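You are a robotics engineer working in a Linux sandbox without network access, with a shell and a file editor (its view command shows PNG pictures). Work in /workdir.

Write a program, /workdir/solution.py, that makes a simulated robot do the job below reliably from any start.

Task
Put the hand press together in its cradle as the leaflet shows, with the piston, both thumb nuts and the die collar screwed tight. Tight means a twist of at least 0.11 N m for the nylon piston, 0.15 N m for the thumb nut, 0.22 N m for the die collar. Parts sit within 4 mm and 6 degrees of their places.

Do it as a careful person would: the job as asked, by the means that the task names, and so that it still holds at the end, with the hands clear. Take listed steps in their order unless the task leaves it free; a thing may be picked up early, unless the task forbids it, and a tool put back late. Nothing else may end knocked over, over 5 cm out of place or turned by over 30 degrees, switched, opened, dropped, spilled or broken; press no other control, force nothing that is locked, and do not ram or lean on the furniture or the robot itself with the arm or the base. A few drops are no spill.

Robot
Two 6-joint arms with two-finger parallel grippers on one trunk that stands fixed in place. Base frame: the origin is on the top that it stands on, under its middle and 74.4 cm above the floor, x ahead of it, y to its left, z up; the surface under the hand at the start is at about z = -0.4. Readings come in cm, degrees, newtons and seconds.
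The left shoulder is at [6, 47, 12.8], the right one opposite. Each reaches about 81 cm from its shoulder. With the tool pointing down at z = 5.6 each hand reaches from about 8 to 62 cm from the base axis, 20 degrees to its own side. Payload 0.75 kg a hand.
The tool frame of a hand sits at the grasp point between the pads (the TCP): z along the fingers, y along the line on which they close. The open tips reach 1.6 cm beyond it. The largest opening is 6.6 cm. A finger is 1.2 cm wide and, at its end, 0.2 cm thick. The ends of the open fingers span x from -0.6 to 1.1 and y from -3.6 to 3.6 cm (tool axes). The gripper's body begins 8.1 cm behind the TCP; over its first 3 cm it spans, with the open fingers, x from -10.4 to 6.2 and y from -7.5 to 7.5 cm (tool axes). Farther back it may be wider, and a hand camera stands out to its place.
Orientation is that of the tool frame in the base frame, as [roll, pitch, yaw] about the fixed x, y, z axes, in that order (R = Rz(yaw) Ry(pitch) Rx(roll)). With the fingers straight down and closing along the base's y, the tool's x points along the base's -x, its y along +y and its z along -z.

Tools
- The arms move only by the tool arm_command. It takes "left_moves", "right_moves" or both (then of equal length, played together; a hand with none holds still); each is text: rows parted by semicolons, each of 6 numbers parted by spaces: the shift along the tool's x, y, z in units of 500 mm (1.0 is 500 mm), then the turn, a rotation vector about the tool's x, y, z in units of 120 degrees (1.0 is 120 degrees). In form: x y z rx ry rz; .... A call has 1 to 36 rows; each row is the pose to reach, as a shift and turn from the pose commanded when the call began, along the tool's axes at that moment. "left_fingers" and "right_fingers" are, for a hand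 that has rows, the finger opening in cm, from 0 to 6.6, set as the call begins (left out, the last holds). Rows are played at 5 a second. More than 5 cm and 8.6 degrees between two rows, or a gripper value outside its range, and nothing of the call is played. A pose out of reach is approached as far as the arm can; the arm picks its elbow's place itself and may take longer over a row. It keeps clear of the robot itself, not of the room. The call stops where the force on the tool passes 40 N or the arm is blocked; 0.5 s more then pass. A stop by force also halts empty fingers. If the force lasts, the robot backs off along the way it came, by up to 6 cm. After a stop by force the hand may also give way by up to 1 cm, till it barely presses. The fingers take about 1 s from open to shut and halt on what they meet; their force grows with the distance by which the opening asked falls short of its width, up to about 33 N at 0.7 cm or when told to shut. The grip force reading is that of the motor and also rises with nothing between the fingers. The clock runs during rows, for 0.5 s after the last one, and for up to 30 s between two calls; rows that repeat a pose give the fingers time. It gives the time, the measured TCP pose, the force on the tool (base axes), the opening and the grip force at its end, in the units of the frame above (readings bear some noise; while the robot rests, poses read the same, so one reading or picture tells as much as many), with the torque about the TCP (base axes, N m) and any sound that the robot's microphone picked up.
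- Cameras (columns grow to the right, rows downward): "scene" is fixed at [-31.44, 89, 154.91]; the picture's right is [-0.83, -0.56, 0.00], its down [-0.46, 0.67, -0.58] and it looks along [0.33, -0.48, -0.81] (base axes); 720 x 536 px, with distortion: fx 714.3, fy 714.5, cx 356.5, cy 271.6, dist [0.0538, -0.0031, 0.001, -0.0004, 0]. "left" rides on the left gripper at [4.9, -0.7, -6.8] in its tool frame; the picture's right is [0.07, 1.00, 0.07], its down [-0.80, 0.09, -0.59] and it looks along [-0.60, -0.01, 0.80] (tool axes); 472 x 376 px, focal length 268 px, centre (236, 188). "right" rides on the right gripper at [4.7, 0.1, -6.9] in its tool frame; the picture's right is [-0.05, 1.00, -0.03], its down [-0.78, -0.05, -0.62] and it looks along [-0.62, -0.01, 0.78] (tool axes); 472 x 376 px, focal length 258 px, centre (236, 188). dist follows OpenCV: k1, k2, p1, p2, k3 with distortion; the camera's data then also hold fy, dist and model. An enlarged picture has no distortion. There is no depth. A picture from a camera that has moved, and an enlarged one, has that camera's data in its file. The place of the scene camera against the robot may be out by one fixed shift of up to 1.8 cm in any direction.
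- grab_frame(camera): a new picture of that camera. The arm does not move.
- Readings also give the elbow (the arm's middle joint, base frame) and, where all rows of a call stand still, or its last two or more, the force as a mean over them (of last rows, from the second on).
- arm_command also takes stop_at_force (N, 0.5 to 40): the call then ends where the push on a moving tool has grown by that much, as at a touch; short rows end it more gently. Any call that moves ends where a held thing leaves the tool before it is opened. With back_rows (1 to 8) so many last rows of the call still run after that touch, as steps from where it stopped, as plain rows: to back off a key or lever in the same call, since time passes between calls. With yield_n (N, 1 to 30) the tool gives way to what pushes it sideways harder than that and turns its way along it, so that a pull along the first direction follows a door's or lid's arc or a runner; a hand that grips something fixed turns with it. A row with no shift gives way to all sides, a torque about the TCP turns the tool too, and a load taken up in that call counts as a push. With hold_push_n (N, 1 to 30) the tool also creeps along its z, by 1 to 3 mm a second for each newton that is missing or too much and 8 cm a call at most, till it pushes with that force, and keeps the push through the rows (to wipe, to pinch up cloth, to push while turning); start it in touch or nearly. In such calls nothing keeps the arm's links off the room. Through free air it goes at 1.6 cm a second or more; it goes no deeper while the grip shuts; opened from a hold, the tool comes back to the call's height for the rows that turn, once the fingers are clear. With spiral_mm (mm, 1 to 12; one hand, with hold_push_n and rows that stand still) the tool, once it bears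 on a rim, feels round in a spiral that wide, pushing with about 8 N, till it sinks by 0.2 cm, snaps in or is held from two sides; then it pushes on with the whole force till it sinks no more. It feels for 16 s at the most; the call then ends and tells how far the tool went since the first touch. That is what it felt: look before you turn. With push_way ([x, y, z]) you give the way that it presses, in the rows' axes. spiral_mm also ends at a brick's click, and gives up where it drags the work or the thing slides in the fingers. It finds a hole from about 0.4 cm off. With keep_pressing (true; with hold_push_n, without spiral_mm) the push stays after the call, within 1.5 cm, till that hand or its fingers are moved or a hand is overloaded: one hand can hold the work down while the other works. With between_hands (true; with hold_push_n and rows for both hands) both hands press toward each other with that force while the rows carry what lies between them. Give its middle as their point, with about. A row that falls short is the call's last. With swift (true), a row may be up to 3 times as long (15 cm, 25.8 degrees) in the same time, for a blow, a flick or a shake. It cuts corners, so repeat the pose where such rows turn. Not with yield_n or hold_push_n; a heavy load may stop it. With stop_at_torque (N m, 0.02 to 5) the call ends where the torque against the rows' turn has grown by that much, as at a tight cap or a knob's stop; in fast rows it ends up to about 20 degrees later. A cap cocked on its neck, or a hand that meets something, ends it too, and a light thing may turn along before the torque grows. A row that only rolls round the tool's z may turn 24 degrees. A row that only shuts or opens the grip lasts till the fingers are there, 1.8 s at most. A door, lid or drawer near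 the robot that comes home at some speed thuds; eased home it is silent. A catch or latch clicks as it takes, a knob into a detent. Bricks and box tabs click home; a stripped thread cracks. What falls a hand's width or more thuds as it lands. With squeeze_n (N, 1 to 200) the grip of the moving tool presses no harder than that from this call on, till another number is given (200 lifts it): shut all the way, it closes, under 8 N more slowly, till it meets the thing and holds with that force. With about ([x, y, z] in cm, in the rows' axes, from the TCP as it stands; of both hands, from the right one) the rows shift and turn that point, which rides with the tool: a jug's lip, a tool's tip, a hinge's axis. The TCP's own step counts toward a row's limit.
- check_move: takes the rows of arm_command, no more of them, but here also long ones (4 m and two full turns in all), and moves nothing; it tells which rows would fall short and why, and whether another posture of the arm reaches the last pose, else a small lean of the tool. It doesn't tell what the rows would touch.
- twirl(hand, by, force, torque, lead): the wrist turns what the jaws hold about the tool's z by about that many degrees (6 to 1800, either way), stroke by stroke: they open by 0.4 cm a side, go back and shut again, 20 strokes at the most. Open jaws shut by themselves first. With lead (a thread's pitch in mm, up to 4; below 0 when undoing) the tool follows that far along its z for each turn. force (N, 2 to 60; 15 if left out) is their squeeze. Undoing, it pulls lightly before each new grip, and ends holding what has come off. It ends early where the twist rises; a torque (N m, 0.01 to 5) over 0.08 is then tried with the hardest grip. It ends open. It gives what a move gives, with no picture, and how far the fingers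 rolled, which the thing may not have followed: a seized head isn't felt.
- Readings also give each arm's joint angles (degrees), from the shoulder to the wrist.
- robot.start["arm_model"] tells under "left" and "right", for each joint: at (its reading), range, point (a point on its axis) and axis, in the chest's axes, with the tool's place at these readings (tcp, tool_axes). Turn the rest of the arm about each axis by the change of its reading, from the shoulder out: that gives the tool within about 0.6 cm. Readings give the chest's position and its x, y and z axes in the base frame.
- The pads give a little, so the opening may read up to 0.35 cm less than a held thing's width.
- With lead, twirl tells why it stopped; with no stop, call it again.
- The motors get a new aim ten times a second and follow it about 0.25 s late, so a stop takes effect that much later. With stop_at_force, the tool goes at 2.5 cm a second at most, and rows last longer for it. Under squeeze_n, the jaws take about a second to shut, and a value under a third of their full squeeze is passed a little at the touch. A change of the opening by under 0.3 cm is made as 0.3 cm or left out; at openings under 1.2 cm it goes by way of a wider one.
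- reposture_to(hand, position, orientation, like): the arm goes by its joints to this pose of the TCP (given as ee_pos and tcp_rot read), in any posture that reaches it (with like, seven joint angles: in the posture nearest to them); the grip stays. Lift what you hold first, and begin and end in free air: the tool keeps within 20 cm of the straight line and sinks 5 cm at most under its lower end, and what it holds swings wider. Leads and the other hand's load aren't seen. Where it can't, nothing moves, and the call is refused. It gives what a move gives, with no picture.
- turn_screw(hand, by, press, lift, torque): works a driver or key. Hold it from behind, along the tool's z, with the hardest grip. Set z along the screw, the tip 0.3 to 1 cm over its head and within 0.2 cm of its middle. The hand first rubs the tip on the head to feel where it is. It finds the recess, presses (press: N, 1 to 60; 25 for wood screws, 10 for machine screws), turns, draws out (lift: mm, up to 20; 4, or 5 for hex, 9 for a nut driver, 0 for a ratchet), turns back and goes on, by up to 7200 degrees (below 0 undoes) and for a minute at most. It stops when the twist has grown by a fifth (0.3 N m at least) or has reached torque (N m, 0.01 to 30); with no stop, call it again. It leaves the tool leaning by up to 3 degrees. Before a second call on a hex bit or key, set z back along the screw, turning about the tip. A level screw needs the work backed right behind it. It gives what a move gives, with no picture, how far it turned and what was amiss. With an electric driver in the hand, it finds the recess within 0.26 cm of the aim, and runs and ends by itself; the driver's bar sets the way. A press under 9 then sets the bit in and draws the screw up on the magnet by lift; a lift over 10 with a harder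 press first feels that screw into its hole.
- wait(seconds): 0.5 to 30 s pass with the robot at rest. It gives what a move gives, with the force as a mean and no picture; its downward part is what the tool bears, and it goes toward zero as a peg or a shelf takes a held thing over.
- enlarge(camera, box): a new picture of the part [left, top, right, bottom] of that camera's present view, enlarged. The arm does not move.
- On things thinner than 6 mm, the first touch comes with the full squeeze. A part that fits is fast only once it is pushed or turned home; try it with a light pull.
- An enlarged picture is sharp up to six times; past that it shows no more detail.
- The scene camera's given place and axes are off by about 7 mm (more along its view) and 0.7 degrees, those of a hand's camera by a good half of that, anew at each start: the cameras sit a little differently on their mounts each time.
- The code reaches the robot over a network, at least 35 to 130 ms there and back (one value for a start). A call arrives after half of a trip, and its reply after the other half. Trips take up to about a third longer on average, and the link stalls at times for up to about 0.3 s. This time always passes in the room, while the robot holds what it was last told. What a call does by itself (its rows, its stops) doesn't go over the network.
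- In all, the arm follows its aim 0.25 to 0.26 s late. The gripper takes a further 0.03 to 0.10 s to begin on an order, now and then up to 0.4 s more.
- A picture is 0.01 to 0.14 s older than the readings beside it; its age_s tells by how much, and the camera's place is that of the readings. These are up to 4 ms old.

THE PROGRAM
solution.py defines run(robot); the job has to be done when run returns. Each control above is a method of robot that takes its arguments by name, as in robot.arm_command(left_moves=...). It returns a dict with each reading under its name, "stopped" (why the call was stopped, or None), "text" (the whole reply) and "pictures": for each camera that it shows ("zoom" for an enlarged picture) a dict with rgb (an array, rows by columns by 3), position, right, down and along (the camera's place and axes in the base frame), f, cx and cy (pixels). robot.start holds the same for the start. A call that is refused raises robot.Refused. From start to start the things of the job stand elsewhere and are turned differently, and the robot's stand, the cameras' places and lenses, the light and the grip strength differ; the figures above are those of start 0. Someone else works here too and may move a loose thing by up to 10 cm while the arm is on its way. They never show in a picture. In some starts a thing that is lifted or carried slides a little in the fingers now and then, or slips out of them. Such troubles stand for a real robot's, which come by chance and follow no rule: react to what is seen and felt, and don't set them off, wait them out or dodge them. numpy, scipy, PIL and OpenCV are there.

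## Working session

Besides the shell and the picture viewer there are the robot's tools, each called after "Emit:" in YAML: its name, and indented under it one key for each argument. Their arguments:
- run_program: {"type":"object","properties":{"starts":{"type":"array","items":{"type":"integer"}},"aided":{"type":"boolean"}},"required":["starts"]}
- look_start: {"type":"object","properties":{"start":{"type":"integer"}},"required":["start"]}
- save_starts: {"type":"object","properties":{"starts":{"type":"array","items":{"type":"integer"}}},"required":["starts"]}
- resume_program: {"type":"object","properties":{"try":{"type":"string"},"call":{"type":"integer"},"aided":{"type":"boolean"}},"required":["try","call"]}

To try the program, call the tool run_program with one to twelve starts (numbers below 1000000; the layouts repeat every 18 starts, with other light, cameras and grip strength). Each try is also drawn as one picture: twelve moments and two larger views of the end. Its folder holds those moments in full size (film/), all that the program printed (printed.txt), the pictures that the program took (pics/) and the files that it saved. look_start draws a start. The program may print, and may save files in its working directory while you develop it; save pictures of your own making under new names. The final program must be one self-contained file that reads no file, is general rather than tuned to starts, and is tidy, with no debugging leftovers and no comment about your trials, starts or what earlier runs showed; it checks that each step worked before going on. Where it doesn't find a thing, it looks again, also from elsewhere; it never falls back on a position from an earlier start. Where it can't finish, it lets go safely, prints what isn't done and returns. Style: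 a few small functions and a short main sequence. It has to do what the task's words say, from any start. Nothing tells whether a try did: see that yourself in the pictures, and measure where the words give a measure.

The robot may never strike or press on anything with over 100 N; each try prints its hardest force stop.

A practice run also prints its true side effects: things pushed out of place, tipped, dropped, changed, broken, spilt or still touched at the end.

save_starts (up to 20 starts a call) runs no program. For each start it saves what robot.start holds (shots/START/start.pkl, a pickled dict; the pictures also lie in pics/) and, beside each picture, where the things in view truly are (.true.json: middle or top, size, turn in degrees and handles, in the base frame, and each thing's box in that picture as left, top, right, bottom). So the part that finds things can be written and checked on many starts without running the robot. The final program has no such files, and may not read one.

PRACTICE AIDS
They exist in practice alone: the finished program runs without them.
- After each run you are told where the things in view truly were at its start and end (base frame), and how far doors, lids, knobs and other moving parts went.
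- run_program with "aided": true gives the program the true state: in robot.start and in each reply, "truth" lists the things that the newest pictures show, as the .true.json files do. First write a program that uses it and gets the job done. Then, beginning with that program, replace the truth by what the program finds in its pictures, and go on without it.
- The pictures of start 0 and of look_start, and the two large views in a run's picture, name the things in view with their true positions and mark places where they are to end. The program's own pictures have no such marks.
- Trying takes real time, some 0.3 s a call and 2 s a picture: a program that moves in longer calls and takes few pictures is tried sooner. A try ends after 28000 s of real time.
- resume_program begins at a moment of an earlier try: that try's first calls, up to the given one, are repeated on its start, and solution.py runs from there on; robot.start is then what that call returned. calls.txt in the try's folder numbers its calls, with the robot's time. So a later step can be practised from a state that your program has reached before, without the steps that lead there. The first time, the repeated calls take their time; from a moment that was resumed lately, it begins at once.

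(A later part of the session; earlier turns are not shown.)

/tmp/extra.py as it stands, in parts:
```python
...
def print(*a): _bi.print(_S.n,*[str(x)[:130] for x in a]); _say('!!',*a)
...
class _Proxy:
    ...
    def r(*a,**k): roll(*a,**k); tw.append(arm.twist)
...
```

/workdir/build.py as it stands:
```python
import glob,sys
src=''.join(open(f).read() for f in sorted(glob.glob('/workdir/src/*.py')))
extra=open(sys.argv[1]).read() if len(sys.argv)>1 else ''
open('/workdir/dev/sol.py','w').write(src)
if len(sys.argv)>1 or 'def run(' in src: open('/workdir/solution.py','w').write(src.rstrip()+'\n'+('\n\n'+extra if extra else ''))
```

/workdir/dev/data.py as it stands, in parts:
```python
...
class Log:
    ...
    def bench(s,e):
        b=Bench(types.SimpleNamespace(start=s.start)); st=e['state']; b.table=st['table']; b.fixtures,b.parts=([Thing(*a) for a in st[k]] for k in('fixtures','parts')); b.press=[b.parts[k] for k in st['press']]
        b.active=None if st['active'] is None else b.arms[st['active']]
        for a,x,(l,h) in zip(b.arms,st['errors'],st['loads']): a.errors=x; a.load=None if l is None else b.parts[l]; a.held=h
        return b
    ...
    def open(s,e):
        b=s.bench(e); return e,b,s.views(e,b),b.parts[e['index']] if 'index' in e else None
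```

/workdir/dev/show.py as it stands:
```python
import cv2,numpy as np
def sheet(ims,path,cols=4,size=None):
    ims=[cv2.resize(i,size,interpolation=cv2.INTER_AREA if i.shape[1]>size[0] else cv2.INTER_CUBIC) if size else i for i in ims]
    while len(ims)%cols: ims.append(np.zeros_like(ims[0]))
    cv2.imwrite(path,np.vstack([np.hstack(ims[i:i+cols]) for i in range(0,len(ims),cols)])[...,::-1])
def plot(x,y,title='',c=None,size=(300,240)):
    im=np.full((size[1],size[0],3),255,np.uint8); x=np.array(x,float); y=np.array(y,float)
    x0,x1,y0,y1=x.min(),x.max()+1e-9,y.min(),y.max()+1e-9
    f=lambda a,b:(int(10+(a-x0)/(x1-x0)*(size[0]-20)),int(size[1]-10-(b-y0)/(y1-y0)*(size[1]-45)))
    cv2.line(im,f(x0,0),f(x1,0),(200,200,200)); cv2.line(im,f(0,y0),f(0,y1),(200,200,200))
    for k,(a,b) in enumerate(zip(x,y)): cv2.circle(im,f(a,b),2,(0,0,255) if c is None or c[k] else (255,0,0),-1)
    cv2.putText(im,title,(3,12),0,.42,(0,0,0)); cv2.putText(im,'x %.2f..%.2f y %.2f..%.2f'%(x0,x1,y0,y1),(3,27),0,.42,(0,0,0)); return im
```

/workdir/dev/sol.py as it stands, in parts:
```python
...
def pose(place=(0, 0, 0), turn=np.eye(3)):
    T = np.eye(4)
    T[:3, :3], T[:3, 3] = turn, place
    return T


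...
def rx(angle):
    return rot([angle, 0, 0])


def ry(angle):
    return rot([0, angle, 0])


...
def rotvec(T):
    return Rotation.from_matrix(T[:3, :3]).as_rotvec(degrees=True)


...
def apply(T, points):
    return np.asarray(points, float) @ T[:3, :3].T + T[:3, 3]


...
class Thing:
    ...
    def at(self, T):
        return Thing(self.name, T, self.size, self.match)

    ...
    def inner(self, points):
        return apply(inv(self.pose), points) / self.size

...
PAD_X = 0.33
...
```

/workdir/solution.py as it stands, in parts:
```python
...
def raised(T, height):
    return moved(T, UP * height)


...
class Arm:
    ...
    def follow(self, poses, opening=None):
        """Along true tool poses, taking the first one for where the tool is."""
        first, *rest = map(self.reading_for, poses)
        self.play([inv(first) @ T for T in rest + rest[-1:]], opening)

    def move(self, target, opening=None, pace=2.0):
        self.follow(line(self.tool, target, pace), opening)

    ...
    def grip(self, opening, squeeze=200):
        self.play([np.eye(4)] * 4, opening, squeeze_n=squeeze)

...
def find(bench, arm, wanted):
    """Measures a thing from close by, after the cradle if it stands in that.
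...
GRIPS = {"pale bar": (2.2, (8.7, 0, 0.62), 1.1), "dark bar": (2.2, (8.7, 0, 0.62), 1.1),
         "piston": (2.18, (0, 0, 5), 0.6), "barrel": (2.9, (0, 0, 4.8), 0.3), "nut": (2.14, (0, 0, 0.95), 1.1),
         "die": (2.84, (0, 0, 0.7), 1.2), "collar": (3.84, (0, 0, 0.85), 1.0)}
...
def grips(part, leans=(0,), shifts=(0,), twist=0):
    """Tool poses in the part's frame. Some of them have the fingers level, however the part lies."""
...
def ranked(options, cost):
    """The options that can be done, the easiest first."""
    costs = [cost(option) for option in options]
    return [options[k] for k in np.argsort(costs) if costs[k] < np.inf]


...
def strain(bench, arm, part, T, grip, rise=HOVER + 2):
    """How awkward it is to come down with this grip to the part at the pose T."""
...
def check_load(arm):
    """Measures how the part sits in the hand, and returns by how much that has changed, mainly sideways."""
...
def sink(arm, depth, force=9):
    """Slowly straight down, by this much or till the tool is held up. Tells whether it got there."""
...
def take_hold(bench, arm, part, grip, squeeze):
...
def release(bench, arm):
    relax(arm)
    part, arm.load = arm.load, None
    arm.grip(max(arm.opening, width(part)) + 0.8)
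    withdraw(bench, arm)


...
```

```bash
cd /workdir && for d in runs/04[78]_* runs/05[24]_*; do echo "$(basename $d) L$(( ${d##*start} % 18 )) $(grep -m1 -o 'size [0-9.]*' $d/trace.txt) pale $(grep -m1 'hand pale' $d/trace.txt | grep -o 'open [-0-9.]*') dark $(grep -m1 'hand dark' $d/trace.txt | grep -o 'open.*' | tr -s ' ')"; done | sort -k4
```

```text
052_start304 L16 size 0.980 pale open 0.18 dark open 0.18 shift [-0.03 0.01 0.07] turn [-0.2 0.1 -0.2] true d[ 0.2 0.2 -0.1] tilt 2 yaw -124.0
052_start301 L13 size 0.981 pale open 0.16 dark open 0.15 shift [0.02 0.05 0.05] turn [ 0.1 0.3 -0.2] true d[-0.6 0.2 0. ] tilt 2 yaw 85.0
047_start268 L16 size 0.981 pale open 0.17 dark open 0.18 shift [-0.01 -0.03 0.02] turn [ 0.3 -0.2 -0.1] true d[ 0.1 0.2 -0.1] tilt 1 yaw -124.0
048_start283 L13 size 0.982 pale open 0.16 dark open 0.15 shift [-0. 0.05 0.08] turn [-0.1 0.1 -0.2] true d[-0.5 0.2 -0. ] tilt 2 yaw 85.0
047_start256 L4 size 0.985 pale open 0.16 dark open 0.16 shift [-0.09 0.11 -0.1 ] turn [ 0. -0.9 -0.2] true d[0.5 0.2 0. ] tilt 1 yaw 108.0
054_start310 L4 size 0.986 pale open 0.18 dark open 0.18 shift [-0.02 0.06 -0.16] turn [ 0. -0.6 -0.2] true d[0.4 0.2 0. ] tilt 1 yaw 108.0
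052_start292 L4 size 0.987 pale open 0.19 dark open 0.19 shift [ 0.02 -0.03 -0.13] turn [ 0. -0.8 0.1] true d[ 0.3 0.3 -0. ] tilt 1 yaw 107.0
048_start280 L10 size 0.996 pale open 0.16 dark open 0.16 shift [0. 0.03 0.11] turn [ 0.1 0.4 -0.1] true d[ 0.7 -0.3 0.2] tilt 2 yaw 95.0
054_start316 L10 size 0.996 pale open 0.17 dark open 0.17 shift [-0.08 0. 0.12] turn [-0. 0.3 0.1] true d[ 0.7 -0.4 0.2] tilt 2 yaw 95.0
052_start298 L10 size 0.997 pale open 0.16 dark open 0.15 shift [0.02 0.01 0.04] turn [0.2 0.4 0.1] true d[ 0.7 -0.3 0.2] tilt 2 yaw 95.0
047_start258 L6 size 0.997 pale open 0.17 dark open 0.16 shift [ 0.02 0.03 -0.05] turn [ 0.5 -0.5 -0.1] true d[ 0.1 -0.2 -0.1] tilt 1 yaw -54.0
047_start262 L10 size 0.997 pale open 0.17 dark open 0.16 shift [-0.02 0.03 0.15] turn [-0.1 0.4 0. ] true d[ 0.7 -0.3 0.2] tilt 2 yaw 95.0
052_start294 L6 size 0.997 pale open 0.19 dark open 0.19 shift [ 0.03 0.04 -0.02] turn [ 0.2 -0.5 -0. ] true d[ 0.1 -0.2 -0. ] tilt 1 yaw -54.0
054_start312 L6 size 0.998 pale open 0.17 dark open 0.16 shift [-0.06 0.01 0.01] turn [ 0.5 -0.3 -0.2] true d[ 0.2 -0.3 -0.1] tilt 1 yaw -54.0
048_start270 L0 size 0.998 pale open 0.18 dark open 0.17 shift [0.04 0.04 0.03] turn [0.2 0.1 0. ] true d[ 0.1 -0.1 0.1] tilt 2 yaw -90.0
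054_start306 L0 size 0.999 pale open 0.19 dark open 0.18 shift [ 0.03 -0.01 0. ] turn [ 0. -0. 0.] true d[ 0. -0. 0.] tilt 1 yaw -90.0
047_start264 L12 size 0.999 pale open 0.20 dark open 0.20 shift [0.12 0.03 0.07] turn [ 0.2 0.2 -0. ] true d[ 0. -0.4 0.2] tilt 2 yaw 73.0
052_start300 L12 size 1.000 pale open 0.18 dark open 0.18 shift [0.03 0.01 0.09] turn [ 0. 0.2 -0. ] true d[-0. -0.4 0.2] tilt 2 yaw 73.0
054_start308 L2 size 1.002 pale open 0.18 dark open 0.18 shift [ 0.05 0.04 -0.01] turn [ 0.2 -0.2 0.2] true d[0.3 0. 0.2] tilt 1 yaw 73.0
048_start272 L2 size 1.004 pale open 0.19 dark open 0.19 shift [-0.06 0.02 -0. ] turn [-0.1 -0.4 0.1] true d[ 0.3 -0.1 0.1] tilt 1 yaw 73.0
047_start254 L2 size 1.005 pale open 0.17 dark open 0.19 shift [-0. -0. 0.] turn [-0.2 -0.2 -0.1] true d[ 0.3 -0.1 0.1] tilt 1 yaw 73.0
052_start296 L8 size 1.007 pale open 0.16 dark open 0.19 shift [-0.06 -0.04 0.1 ] turn [-0.1 0.2 0.3] true d[-0.2 -0.1 -0.3] tilt 1 yaw 102.0
054_start314 L8 size 1.007 pale open 0.17 dark open 0.17 shift [-0.01 -0.03 0.06] turn [0. 0.1 0.4] true d[-0.3 -0.1 0. ] tilt 1 yaw 102.0
047_start260 L8 size 1.009 pale open 0.14 dark open 0.16 shift [-0.01 -0.02 0.01] turn [-0. 0.1 0.2] true d[-0.2 -0.1 -0.1] tilt 1 yaw 102.0
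048_start278 L8 size 1.009 pale open 0.17 dark open 0.17 shift [-0.07 0.06 0.15] turn [-0. 0.2 0.2] true d[-0.2 -0.3 -0.1] tilt 1 yaw 102.0
048_start273 L3 size 1.012 pale open 0.21 dark open 0.20 shift [0.04 0.02 0.08] turn [-0. 0.2 -0.2] true d[ 0.2 0.2 -0. ] tilt 2 yaw 67.0
054_start309 L3 size 1.013 pale open 0.19 dark open 0.19 shift [-0.03 -0.01 0.16] turn [0.3 0.2 0.2] true d[ 0.2 0.1 -0.1] tilt 2 yaw 66.0
047_start266 L14 size 1.014 pale open 0.19 dark open 0.19 shift [-0.02 0.01 -0.01] turn [ 0.1 -0.3 0.1] true d[0. 0.1 0.3] tilt 1 yaw 98.0
052_start302 L14 size 1.016 pale open 0.17 dark open 0.17 shift [ 0.02 -0.01 -0.04] turn [ 0.1 -0.3 0.2] true d[0.1 0.1 0.2] tilt 1 yaw 97.0
048_start279 L9 size 1.025 pale open 0.21 dark open 0.17 shift [-0.03 0.01 0.05] turn [ 0.1 0.1 -0.1] true d[-0.5 0.2 -0.1] tilt 1 yaw 103.0
052_start297 L9 size 1.026 pale open 0.17 dark open 0.19 shift [ 0.02 0.02 -0. ] turn [-0.1 -0.1 0.1] true d[-0.4 0.2 -0.1] tilt 1 yaw 102.0
054_start315 L9 size 1.027 pale open 0.15 dark open 0.18 shift [-0.04 -0.04 -0.03] turn [-0.2 -0. 0.2] true d[-0.5 0.2 -0.1] tilt 1 yaw 103.0
047_start261 L9 size 1.027 pale open 0.16 dark open 0.18 shift [-0.01 0.02 -0.07] turn [ 0.3 -0.1 0.1] true d[-0.4 0.2 -0.1] tilt 1 yaw 103.0
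048_start287 L17 size 1.029 pale open 0.18 dark open 0.17 shift [-0.05 0.01 0.09] turn [0.2 0.2 0.1] true d[0.2 0. 0. ] tilt 2 yaw 87.0
052_start305 L17 size 1.029 pale open 0.19 dark open 0.18 shift [-0.02 -0.01 0.05] turn [0. 0.5 0.1] true d[ 0.2 -0. 0. ] tilt 2 yaw 87.0
047_start269 L17 size 1.030 pale open 0.18 dark open 0.19 shift [0.05 0.01 0.07] turn [0.2 0.5 0.2] true d[ 0.3 -0.1 0.2] tilt 1 yaw 87.0
047_start259 L7 size 1.044 pale open 0.16 dark open 0.18 shift [ 0.06 -0.01 0.02] turn [-0. 0.1 0. ] true d[-0.6 0.5 0.2] tilt 2 yaw -99.0
054_start313 L7 size 1.044 pale open 0.21 dark open 0.20 shift [ 0.02 -0.01 0.06] turn [-0.1 0.3 0.2] true d[-0.5 0.4 0.1] tilt 2 yaw -99.0
052_start295 L7 size 1.045 pale open 0.18 dark open 0.18 shift [ 0.03 -0.02 -0.04] turn [-0. 0.2 0.3] true d[-0.5 0.5 0.1] tilt 2 yaw -100.0
054_start317 L11 size 1.074 pale open 0.21 dark open 0.23 shift [0.07 0.04 0.55] turn [-0.2 3. -0.3] true d[0. 0.4 0.2] tilt 3 yaw 74.0
048_start281 L11 size 1.076 pale open 0.19 dark open 0.19 shift [ 0.07 -0.07 0.03] turn [-0. 0.1 0.6] true d[0. 0.4 0.1] tilt 2 yaw 73.0
054_start311 L5 size 1.076 pale open 0.19 dark open 0.19 shift [-0.05 -0. 0.19] turn [0.3 0.4 0. ] true d[ 0.7 -0.1 0.2] tilt 2 yaw 90.0
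047_start257 L5 size 1.076 pale open 0.20 dark open 0.19 shift [-0.03 0.01 0.03] turn [0. 0.5 0. ] true d[ 0.7 -0.2 0.3] tilt 2 yaw 90.0
048_start275 L5 size 1.077 pale open 0.18 dark open 0.18 shift [-0.1 -0.02 0.16] turn [0. 0.6 0.1] true d[ 0.7 -0.2 0.1] tilt 2 yaw 90.0
054_start307 L1 size 1.077 pale open 0.21 dark open 0.20 shift [0.07 0.01 0.06] turn [0.1 0.1 0. ] true d[ 0.1 -0.2 0.1] tilt 2 yaw 77.0
048_start271 L1 size 1.077 pale open 0.23 dark open 0.22 shift [0.08 0. 0.04] turn [ 0.2 -0. -0.1] true d[ 0.2 -0.1 0.2] tilt 2 yaw 77.0
052_start289 L1 size 1.078 pale open 0.21 dark open 0.23 shift [ 0.08 -0.02 0.15] turn [-0.2 0.4 -0.3] true d[ 0.1 -0.2 0.2] tilt 2 yaw 77.0
048_start285 L15 size 1.086 pale open 0.20 dark open 0.23 shift [ 0.01 -0. -0.03] turn [ 0. -0. 0.1] true d[ 0.3 -0.1 0. ] tilt 2 yaw 98.0
```

```bash
cd /workdir/dev && cat see.py; python3 see.py 054_start317 680 "dark bar"
```

```text
from data import *
# see.py run n name [run n name ...]
ims=[]; a=sys.argv[1:]
for run,n,name in zip(a[::3],a[1::3],a[2::3]):
    e,b,views,th=Log(run).get(int(n),name); r=th.at(e['result'][0])
    ims+=[crop(v,[r],400,1.25) for v in views]
sheet(ims,'/tmp/a.png',3)
```

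View /tmp/a.png

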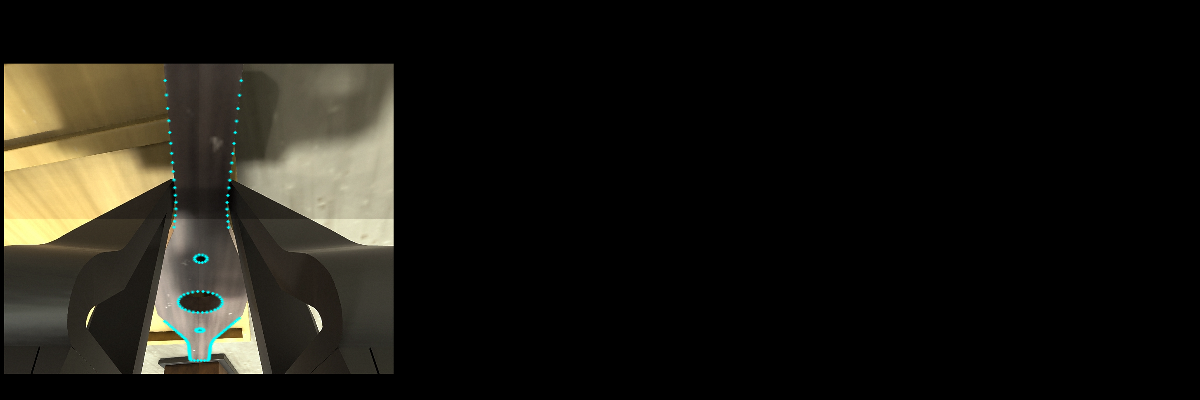

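```bash
cd /workdir/dev && cat > t_held.py <<'E'
from data import *
for run in ['054_start317','048_start281','054_start311','048_start275','054_start307','048_start271','052_start289','048_start285','047_start269','052_start292','048_start273']:
    L=Log(run); seen=set(); last=None
    for e in L.ev:
        if e['kind']=='call': last=e
        if e['kind']=='load':
            name=e['state']['parts'][e['index']][0]
            if 'bar' in name and (name not in seen or run=='054_start317'):
                seen.add(name); _,b,v,th=L.open(e); r=th.at(e['result'][0]); T=v[0].tool; s=last['side']
                print(run,e['state']['n'],name,'g%.0f'%last['reply'][s+'_grasp_force'],'tip in bar',r.inner(apply(T,(PAD_X,0,1.58))),'lean',np.round(rotvec(inv(r.pose)@T@pose(turn=rx(180) if (inv(r.pose)@T)[0,0]>0 else ry(180))),1),'F',last['reply'][s+'_ft_force'],'T',last['reply'][s+'_torque'])
E
python3 t_held.py
```

```text
054_start317 211 pale bar g21 tip in bar [-8.9  -0.01  0.23] lean [-0.5 -0.7 -0.1] F [0.2, 0.7, -6.6] T [-0.2, -0.2, -0.01]
054_start317 219 pale bar g20 tip in bar [-8.84 -0.01  0.19] lean [-0.3 -1.6  0. ] F [1.2, -1.6, 2.0] T [0.29, 0.01, 0.01]
054_start317 230 pale bar g21 tip in bar [-8.83 -0.01  0.19] lean [-0.2 -2.   0. ] F [0.1, -1.9, 1.9] T [0.3, 0.06, -0.03]
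054_start317 240 pale bar g21 tip in bar [-8.82 -0.01  0.19] lean [-0.2 -2.2  0. ] F [1.0, -0.9, 2.0] T [0.31, 0.05, -0.01]
054_start317 254 pale bar g21 tip in bar [-8.85 -0.01  0.21] lean [-0.1 -2.   0. ] F [1.1, -1.5, 2.1] T [0.19, 0.05, -0.05]
054_start317 557 barrel g21 tip in bar [ 0.12 -0.11  3.4 ] lean [  0.1   0.1 -43.6] F [1.8, 0.4, -6.8] T [0.14, -0.11, 0.04]
054_start317 561 barrel g22 tip in bar [ 0.12 -0.12  3.39] lean [ -0.2   0.1 -44. ] F [-5.0, -9.4, -6.3] T [0.15, -0.16, 0.03]
054_start317 572 barrel g21 tip in bar [ 0.12 -0.12  3.39] lean [ -0.2   0.1 -44. ] F [5.6, 14.7, 0.8] T [-0.19, 0.05, -0.02]
054_start317 578 barrel g20 tip in bar [ 0.12 -0.12  3.39] lean [ -0.1   0.1 -43.8] F [6.0, 12.3, -0.6] T [-0.2, 0.02, -0.03]
054_start317 595 barrel g21 tip in bar [ 0.13 -0.12  3.38] lean [ -0.2  -0.8 -44. ] F [2.1, 3.4, 11.7] T [-0.3, 0.26, -0.06]
054_start317 599 barrel g21 tip in bar [ 0.13 -0.12  3.38] lean [ -0.1  -0.7 -44. ] F [-0.3, 1.0, 1.3] T [0.24, -0.15, 0.0]
054_start317 676 dark bar g20 tip in bar [8.66 0.01 0.15] lean [ 0.  3. -0.] F [0.3, -0.5, -6.4] T [0.02, -0.26, 0.03]
054_start317 809 dark bar g21 tip in bar [8.62 0.01 0.15] lean [ 0.1  7.4 -0.1] F [-0.4, -0.2, -6.0] T [0.03, -0.25, 0.0]
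054_start317 817 dark bar g21 tip in bar [ 8.65 -0.01  0.24] lean [-0.1  7.4 -1.1] F [7.0, 4.4, 8.0] T [0.38, -0.67, 0.56]
054_start317 824 dark bar g21 tip in bar [ 8.59 -0.02  0.34] lean [-0.2  6.3 -1.2] F [3.3, 3.5, 3.6] T [0.02, 0.07, 1.23]
048_start281 209 pale bar g33 tip in bar [-8.83 -0.01  0.16] lean [-0.5 -0.  -0. ] F [0.3, 0.9, -6.2] T [-0.18, -0.22, -0.02]
048_start281 550 barrel g33 tip in bar [ 0.13 -0.19  3.61] lean [  0.4   0.5 -57.4] F [1.6, 0.6, -7.6] T [0.09, -0.23, 0.02]
048_start281 676 dark bar g33 tip in bar [8.57 0.01 0.11] lean [0.  0.2 0.4] F [0.2, 0.2, -6.7] T [0.06, -0.23, 0.05]
054_start311 212 pale bar g29 tip in bar [8.73 0.01 0.16] lean [ 0.3 -0.   0.1] F [1.3, -0.3, -6.3] T [0.19, -0.16, -0.05]
054_start311 539 barrel g28 tip in bar [0.   0.   3.46] lean [-0.3  0.4 53.5] F [0.6, 1.0, -7.4] T [0.11, -0.18, 0.01]
054_start311 725 dark bar g28 tip in bar [-8.7  -0.    0.29] lean [ 0.4 -0.5 -0.2] F [-0.5, 0.5, -6.4] T [-0.15, -0.21, -0.02]
048_start275 210 pale bar g23 tip in bar [8.75 0.01 0.23] lean [-0.4 -0.   0.2] F [-0.1, 0.4, -5.7] T [0.13, -0.2, 0.03]
048_start275 544 barrel g24 tip in bar [ 0.02 -0.01  3.71] lean [ 0.2 -0.9 53.4] F [0.5, 0.3, -6.5] T [0.11, -0.15, 0.05]
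048_start275 738 dark bar g23 tip in bar [8.77 0.02 0.1 ] lean [-0.1  0.6  0.1] F [-0.2, -1.1, -6.1] T [0.07, -0.21, 0.08]
054_start307 209 pale bar g33 tip in bar [8.7  0.01 0.17] lean [ 0.2  0.1 -0.2] F [0.5, 0.9, -5.6] T [0.09, -0.22, 0.02]
054_start307 599 barrel g32 tip in bar [0.05 0.01 3.57] lean [0.2 0.5 4.8] F [0.0, 0.8, -7.7] T [0.06, -0.12, 0.02]
054_start307 850 dark bar g33 tip in bar [8.64 0.01 0.12] lean [-0.2  0.1  0.4] F [0.8, -0.3, -6.0] T [0.1, -0.24, 0.01]
048_start271 210 pale bar g27 tip in bar [8.66 0.01 0.08] lean [-0.1 -0.1  0.4] F [0.4, 0.3, -6.4] T [0.07, -0.23, -0.01]
048_start271 555 barrel g28 tip in bar [ 0.11 -0.02  3.48] lean [  0.1   0.4 -12. ] F [0.4, 0.5, -7.7] T [0.17, -0.13, 0.05]
048_start271 810 dark bar g27 tip in bar [ 8.63 -0.    0.06] lean [-0.3  0.1 -0.1] F [0.8, 0.1, -5.8] T [0.01, -0.22, 0.01]
052_start289 209 pale bar g24 tip in bar [8.74 0.01 0.06] lean [ 0.2  0.4 -0.1] F [0.5, 0.2, -6.1] T [0.0, -0.21, 0.04]
052_start289 556 barrel g24 tip in bar [0.16 0.02 3.56] lean [0.2 0.5 6.7] F [0.3, 0.9, -8.2] T [0.06, -0.18, 0.03]
052_start289 801 dark bar g24 tip in bar [8.65 0.01 0.2 ] lean [0.4 0.4 0.1] F [0.1, -0.9, -5.9] T [0.11, -0.22, 0.0]
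048_start285 214 pale bar g24 tip in bar [8.8  0.01 0.19] lean [-0.6  0.   0.2] F [0.3, 0.4, -6.0] T [0.02, -0.14, 0.04]
048_start285 579 barrel g24 tip in bar [ 0.   -0.04  3.52] lean [ 1.8 -1.5 85.6] F [1.6, 1.2, -6.6] T [0.06, -0.18, 0.02]
048_start285 701 dark bar g24 tip in bar [8.65 0.01 0.16] lean [-0.5  0.  -0. ] F [0.5, 0.7, -5.7] T [-0.01, -0.18, 0.01]
047_start269 208 pale bar g22 tip in bar [8.68 0.01 0.15] lean [-0.5  0.   0.2] F [0.8, -0.3, -5.8] T [0.13, -0.2, 0.0]
047_start269 895 barrel g22 tip in bar [-0.01  0.01  3.57] lean [-0.1  1.3 14.2] F [1.7, 0.2, -6.6] T [0.2, -0.07, -0.03]
047_start269 1091 dark bar g22 tip in bar [-8.67 -0.02  0.16] lean [ 0.  -0.5  0.3] F [0.0, 0.0, -6.0] T [-0.12, -0.17, 0.03]
052_start292 195 pale bar g20 tip in bar [8.67 0.   0.09] lean [-0.4 -0.   0. ] F [1.9, -0.5, -4.7] T [-0.17, -0.08, 0.05]
052_start292 619 barrel g20 tip in bar [ 0.01 -0.    3.39] lean [ 0.  -1.2 28. ] F [1.8, -0.5, -6.5] T [0.02, -0.17, 0.0]
052_start292 713 dark bar g20 tip in bar [8.72 0.   0.13] lean [-0.5 -0.3  0.3] F [1.0, -0.7, -5.7] T [-0.08, -0.09, 0.05]
048_start273 196 pale bar g21 tip in bar [ 8.59 -0.    0.12] lean [-1.   0.4 -0.1] F [0.9, 0.0, -6.0] T [-0.04, -0.18, 0.01]
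048_start273 709 barrel g21 tip in bar [0.   0.01 3.23] lean [  1.    1.1 -86.2] F [1.7, 0.5, -5.9] T [0.02, -0.15, -0.01]
048_start273 805 dark bar g21 tip in bar [8.65 0.   0.08] lean [ 0.2  0.4 -0.1] F [1.1, 0.0, -6.0] T [-0.07, -0.2, 0.09]
```

```bash
cd /workdir && cat mk.sh; cat exp/jam.py | head -30; cat > exp/droop.py <<'E'
_FROM=('054_start317',657)
def assemble(bench,troubles):
    bar=bench.parts[1]; arm=bench.arms[1]
    for x,lean,depth in [(8.7,0,1.1),(8.7,0,.75),(9.4,0,1.1),(10.2,0,1.1),(8.0,0,1.1),(7.3,0,1.1),(8.7,25,1.1),(8.7,-25,1.1),(8.7,45,1.0),(9.6,25,1.1),(9.6,45,1.0),(9.4,0,.75),(8.0,45,1.0)]:
        GRIPS['dark bar']=(2.2,(x,0,.62),depth)
        try:
            find(bench,arm,bar)
            options=ranked(grips(bar,(lean,)),lambda g:strain(bench,arm,bar,bar.pose,g))
            if not options: print(x,lean,depth,'no grip'); continue
            take_hold(bench,arm,bar,options[0],200); h0=arm.held.copy(); T0=arm.tool; o=arm.opening
            arm.move(raised(arm.tool,3.2),pace=.8); out=[]
            for sq in (200,18,16,14,12,10,8):
                arm.grip(0,sq); arm.follow([raised(arm.tool,z) for z in (0,.8,1.6,.8,0)]); check_load(arm)
                d=rotvec(arm.held@inv(h0))[1]; out.append('%d:%.1f'%(sq,d))
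                if abs(d)>3.5: break
            print(x,lean,depth,'open %.2f'%o,'tip',bar.inner(apply(arm.tool,(PAD_X,0,1.58))),' '.join(out))
            sink(arm,(arm.tool-T0)[2,3]); release(bench,arm); bench.grips_tried=[]
        except troubles as t:
            print(x,lean,depth,t)
            if arm.load: release(bench,arm)
E
./mk.sh exp/droop.py && tail -5 solution.py
```

```text
#!/bin/bash
# ./mk.sh ['python lines']  -> solution.py = src + dev/trace.py + lines   (e.g. "_STEPS=2; _FROM=('031_start126',412)")
cd /workdir; (cat dev/trace.py; echo "$1") > /tmp/extra.py; python3 build.py /tmp/extra.py
def _holes(bench,arm,bar,tag):
    ims=[]
    for x in (-STUD_X,STUD_X):
        p=bar.outer((x,0,BAR)); R=rz(arm.bearing(p))@ry(15)@DOWN
        T=pose(p+UP*14-R@arm.mount[:3,3],R)
        go(bench,arm,T); arm.settle(T,.2)
        t=Thing('nut',pose(p-UP*.15),.2); v=arm.view_of(t); ims.append(v.rgb); _bi.print('eye',bar.inner(v.eye)-(x,0,0),'pix x/y',v.project(bar.outer([(x+1,0,BAR),(x,1,BAR)]))-v.project(p))
    cv2.imwrite(f'holes_{tag}.png',np.hstack(ims)[...,::-1])
def _show(bench,arm,step,tag):
    find(bench,arm,step.part); T=inv(step.seats()[0])@step.part.pose; print(tag,T[:3,3],'tilt %.1f yaw %.1f'%(tilt(T),wrapped(heading(T[:3,0]),180))); return T[2,3]
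def _over(bench,arm,bar):
    yaw = arm.bearing(bar.middle) + wrapped(heading(bar.pose[:3, 1]) - arm.bearing(bar.middle), 180)
    tool = pose(bar.outer((0, 0, BAR)), rz(yaw) @ DOWN) @ pose((-PAD_X, 0, -2))
    go(bench, arm, raised(tool, 2)); home_in(arm, tool, (PAD_X, 0, 1.6), 0.08); return tool
def _at(arm,tag): print(tag,arm.tool[:3,3],'push %.0f'%arm.push,'lean %.1f'%(180-tilt(arm.tool)))
def assemble(bench,troubles):
    step=leaflet_steps(bench)[3]; bar=step.part; arm=bench.active
    if _V=='stir':
        _over(bench,arm,bar)
        for force,amp in _P:
            sink(arm,2.5,force); _at(arm,'before'); z=arm.tool[2,3]
            arm.follow([moved(arm.tool, amp * np.sin(np.pi * k / 32) * rz(45 * k)[:, 0]) for k in range(33)]); _at(arm,f'stir {force} {amp}')
            sink(arm,2.5,28); _at(arm,'after')
            if arm.tool[2,3]<z-.8: break
            relax(arm)
        relax(arm); bar.pose=raised(bar.pose,min(0,arm.tool[2,3]-z))
    _show(bench,arm,step,'end')
    try: _run(p)
    except SystemError: print('DEV ABORT')
    except Exception: _tb.print_exc()
    import resource; print('end real %.0f cpu %.0f rss %.0f'%(_time.time()-_S.t0,_time.process_time(),resource.getrusage(0).ru_maxrss/1e3))
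exp/droop.py
```

```bash
cd /workdir && ./mk.sh "$(cat exp/droop.py)" && tail -3 solution.py
```

```text
        except troubles as t:
            print(x,lean,depth,t)
            if arm.load: release(bench,arm)
```

Emit:
resume_program:
  try: "054_start317"
  call: 657
  aided: true

```text
start 317: the program ran to its end; ended at 1514 s after 660 calls; force stops 0; side effects: none; picture: runs/055_start317/film.png
truly, at the start (base frame, cm): pale press bar middle [23.7, 37.4, 3.0], turned 98.0 degrees; brass barrel middle [43.2, -22.7, 3.9], turned 85.0 degrees; dark press bar middle [34.4, 36.9, 2.3], turned 74.0 degrees; steel die middle [28.4, -34.7, 1.4], turned 85.0 degrees; nylon piston middle [37.7, -34.9, 2.1], turned -24.0 degrees; thumb nut middle [41.6, -45.0, 1.4], turned 143.0 degrees; thumb nut middle [29.2, -21.8, 1.4], turned 168.0 degrees; die collar middle [29.1, -45.0, 1.4], turned 143.0 degrees; press cradle middle [26.7, -2.1, 4.6], turned -87.0 degrees; hand press leaflet middle [58.6, 3.8, 13.0], turned -86.0 degrees; ribbed bar board middle [27.4, 37.2, 0.7], turned -95.0 degrees; brass parts board middle [35.6, -33.7, 1.0], turned -87.0 degrees
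truly, at the end (base frame, cm): pale press bar middle [26.7, -2.1, 5.6], turned -87.0 degrees; brass barrel middle [26.7, -2.0, 10.4], turned 93.0 degrees; dark press bar middle [32.1, 37.4, 2.3], turned 72.0 degrees; steel die middle [28.4, -34.7, 1.4], turned 85.0 degrees; nylon piston middle [26.7, -2.1, 9.2], turned -41.0 degrees; thumb nut middle [41.6, -45.0, 1.4], turned 143.0 degrees; thumb nut middle [29.2, -21.8, 1.4], turned 168.0 degrees; die collar middle [29.1, -45.0, 1.4], turned 143.0 degrees; ribbed bar board middle [27.4, 37.2, 0.7], turned -95.0 degrees; brass parts board middle [35.6, -33.7, 1.0], turned -87.0 degrees
698 8.7 0 1.1 open 2.60 tip [8.63 0.   0.17] 200:8.1
749 8.7 0 0.75 open 2.60 tip [ 8.57  0.02 -0.23] 200:8.5
802 9.4 0 1.1 open 2.55 tip [9.41 0.02 0.18] 200:8.0
857 10.2 0 1.1 open 2.47 tip [10.15  0.02  0.05] 200:7.6
902 8.0 0 1.1 the left arm was stopped: stopped in row 6 (left hand): the held thing left the tool; the commanded pose is now the measured one
944 7.3 0 1.1 open 2.68 tip [-7.67  0.01  0.11] 200:9.0
998 8.7 25 1.1 open 2.60 tip [ 8.4  -0.01  0.06] 200:7.9
1044 8.7 -25 1.1 the left arm was stopped: stopped in row 5 (left hand): the held thing left the tool; the commanded pose is now the measured one
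1087 8.7 45 1.0 open 2.60 tip [ 8.29 -0.    0.33] 200:8.3
1143 9.6 25 1.1 open 2.52 tip [9.45 0.   0.19] 200:8.0
1198 9.6 45 1.0 open 2.52 tip [9.17 0.02 0.3 ] 200:7.6
1250 9.4 0 0.75 open 2.55 tip [ 9.31 -0.01 -0.14] 200:7.6
1304 8.0 45 1.0 open 2.65 tip [7.75 0.02 0.15] 200:5.9
1315 The press is put together.
1317 end real 1706 cpu 16 rss 169
```

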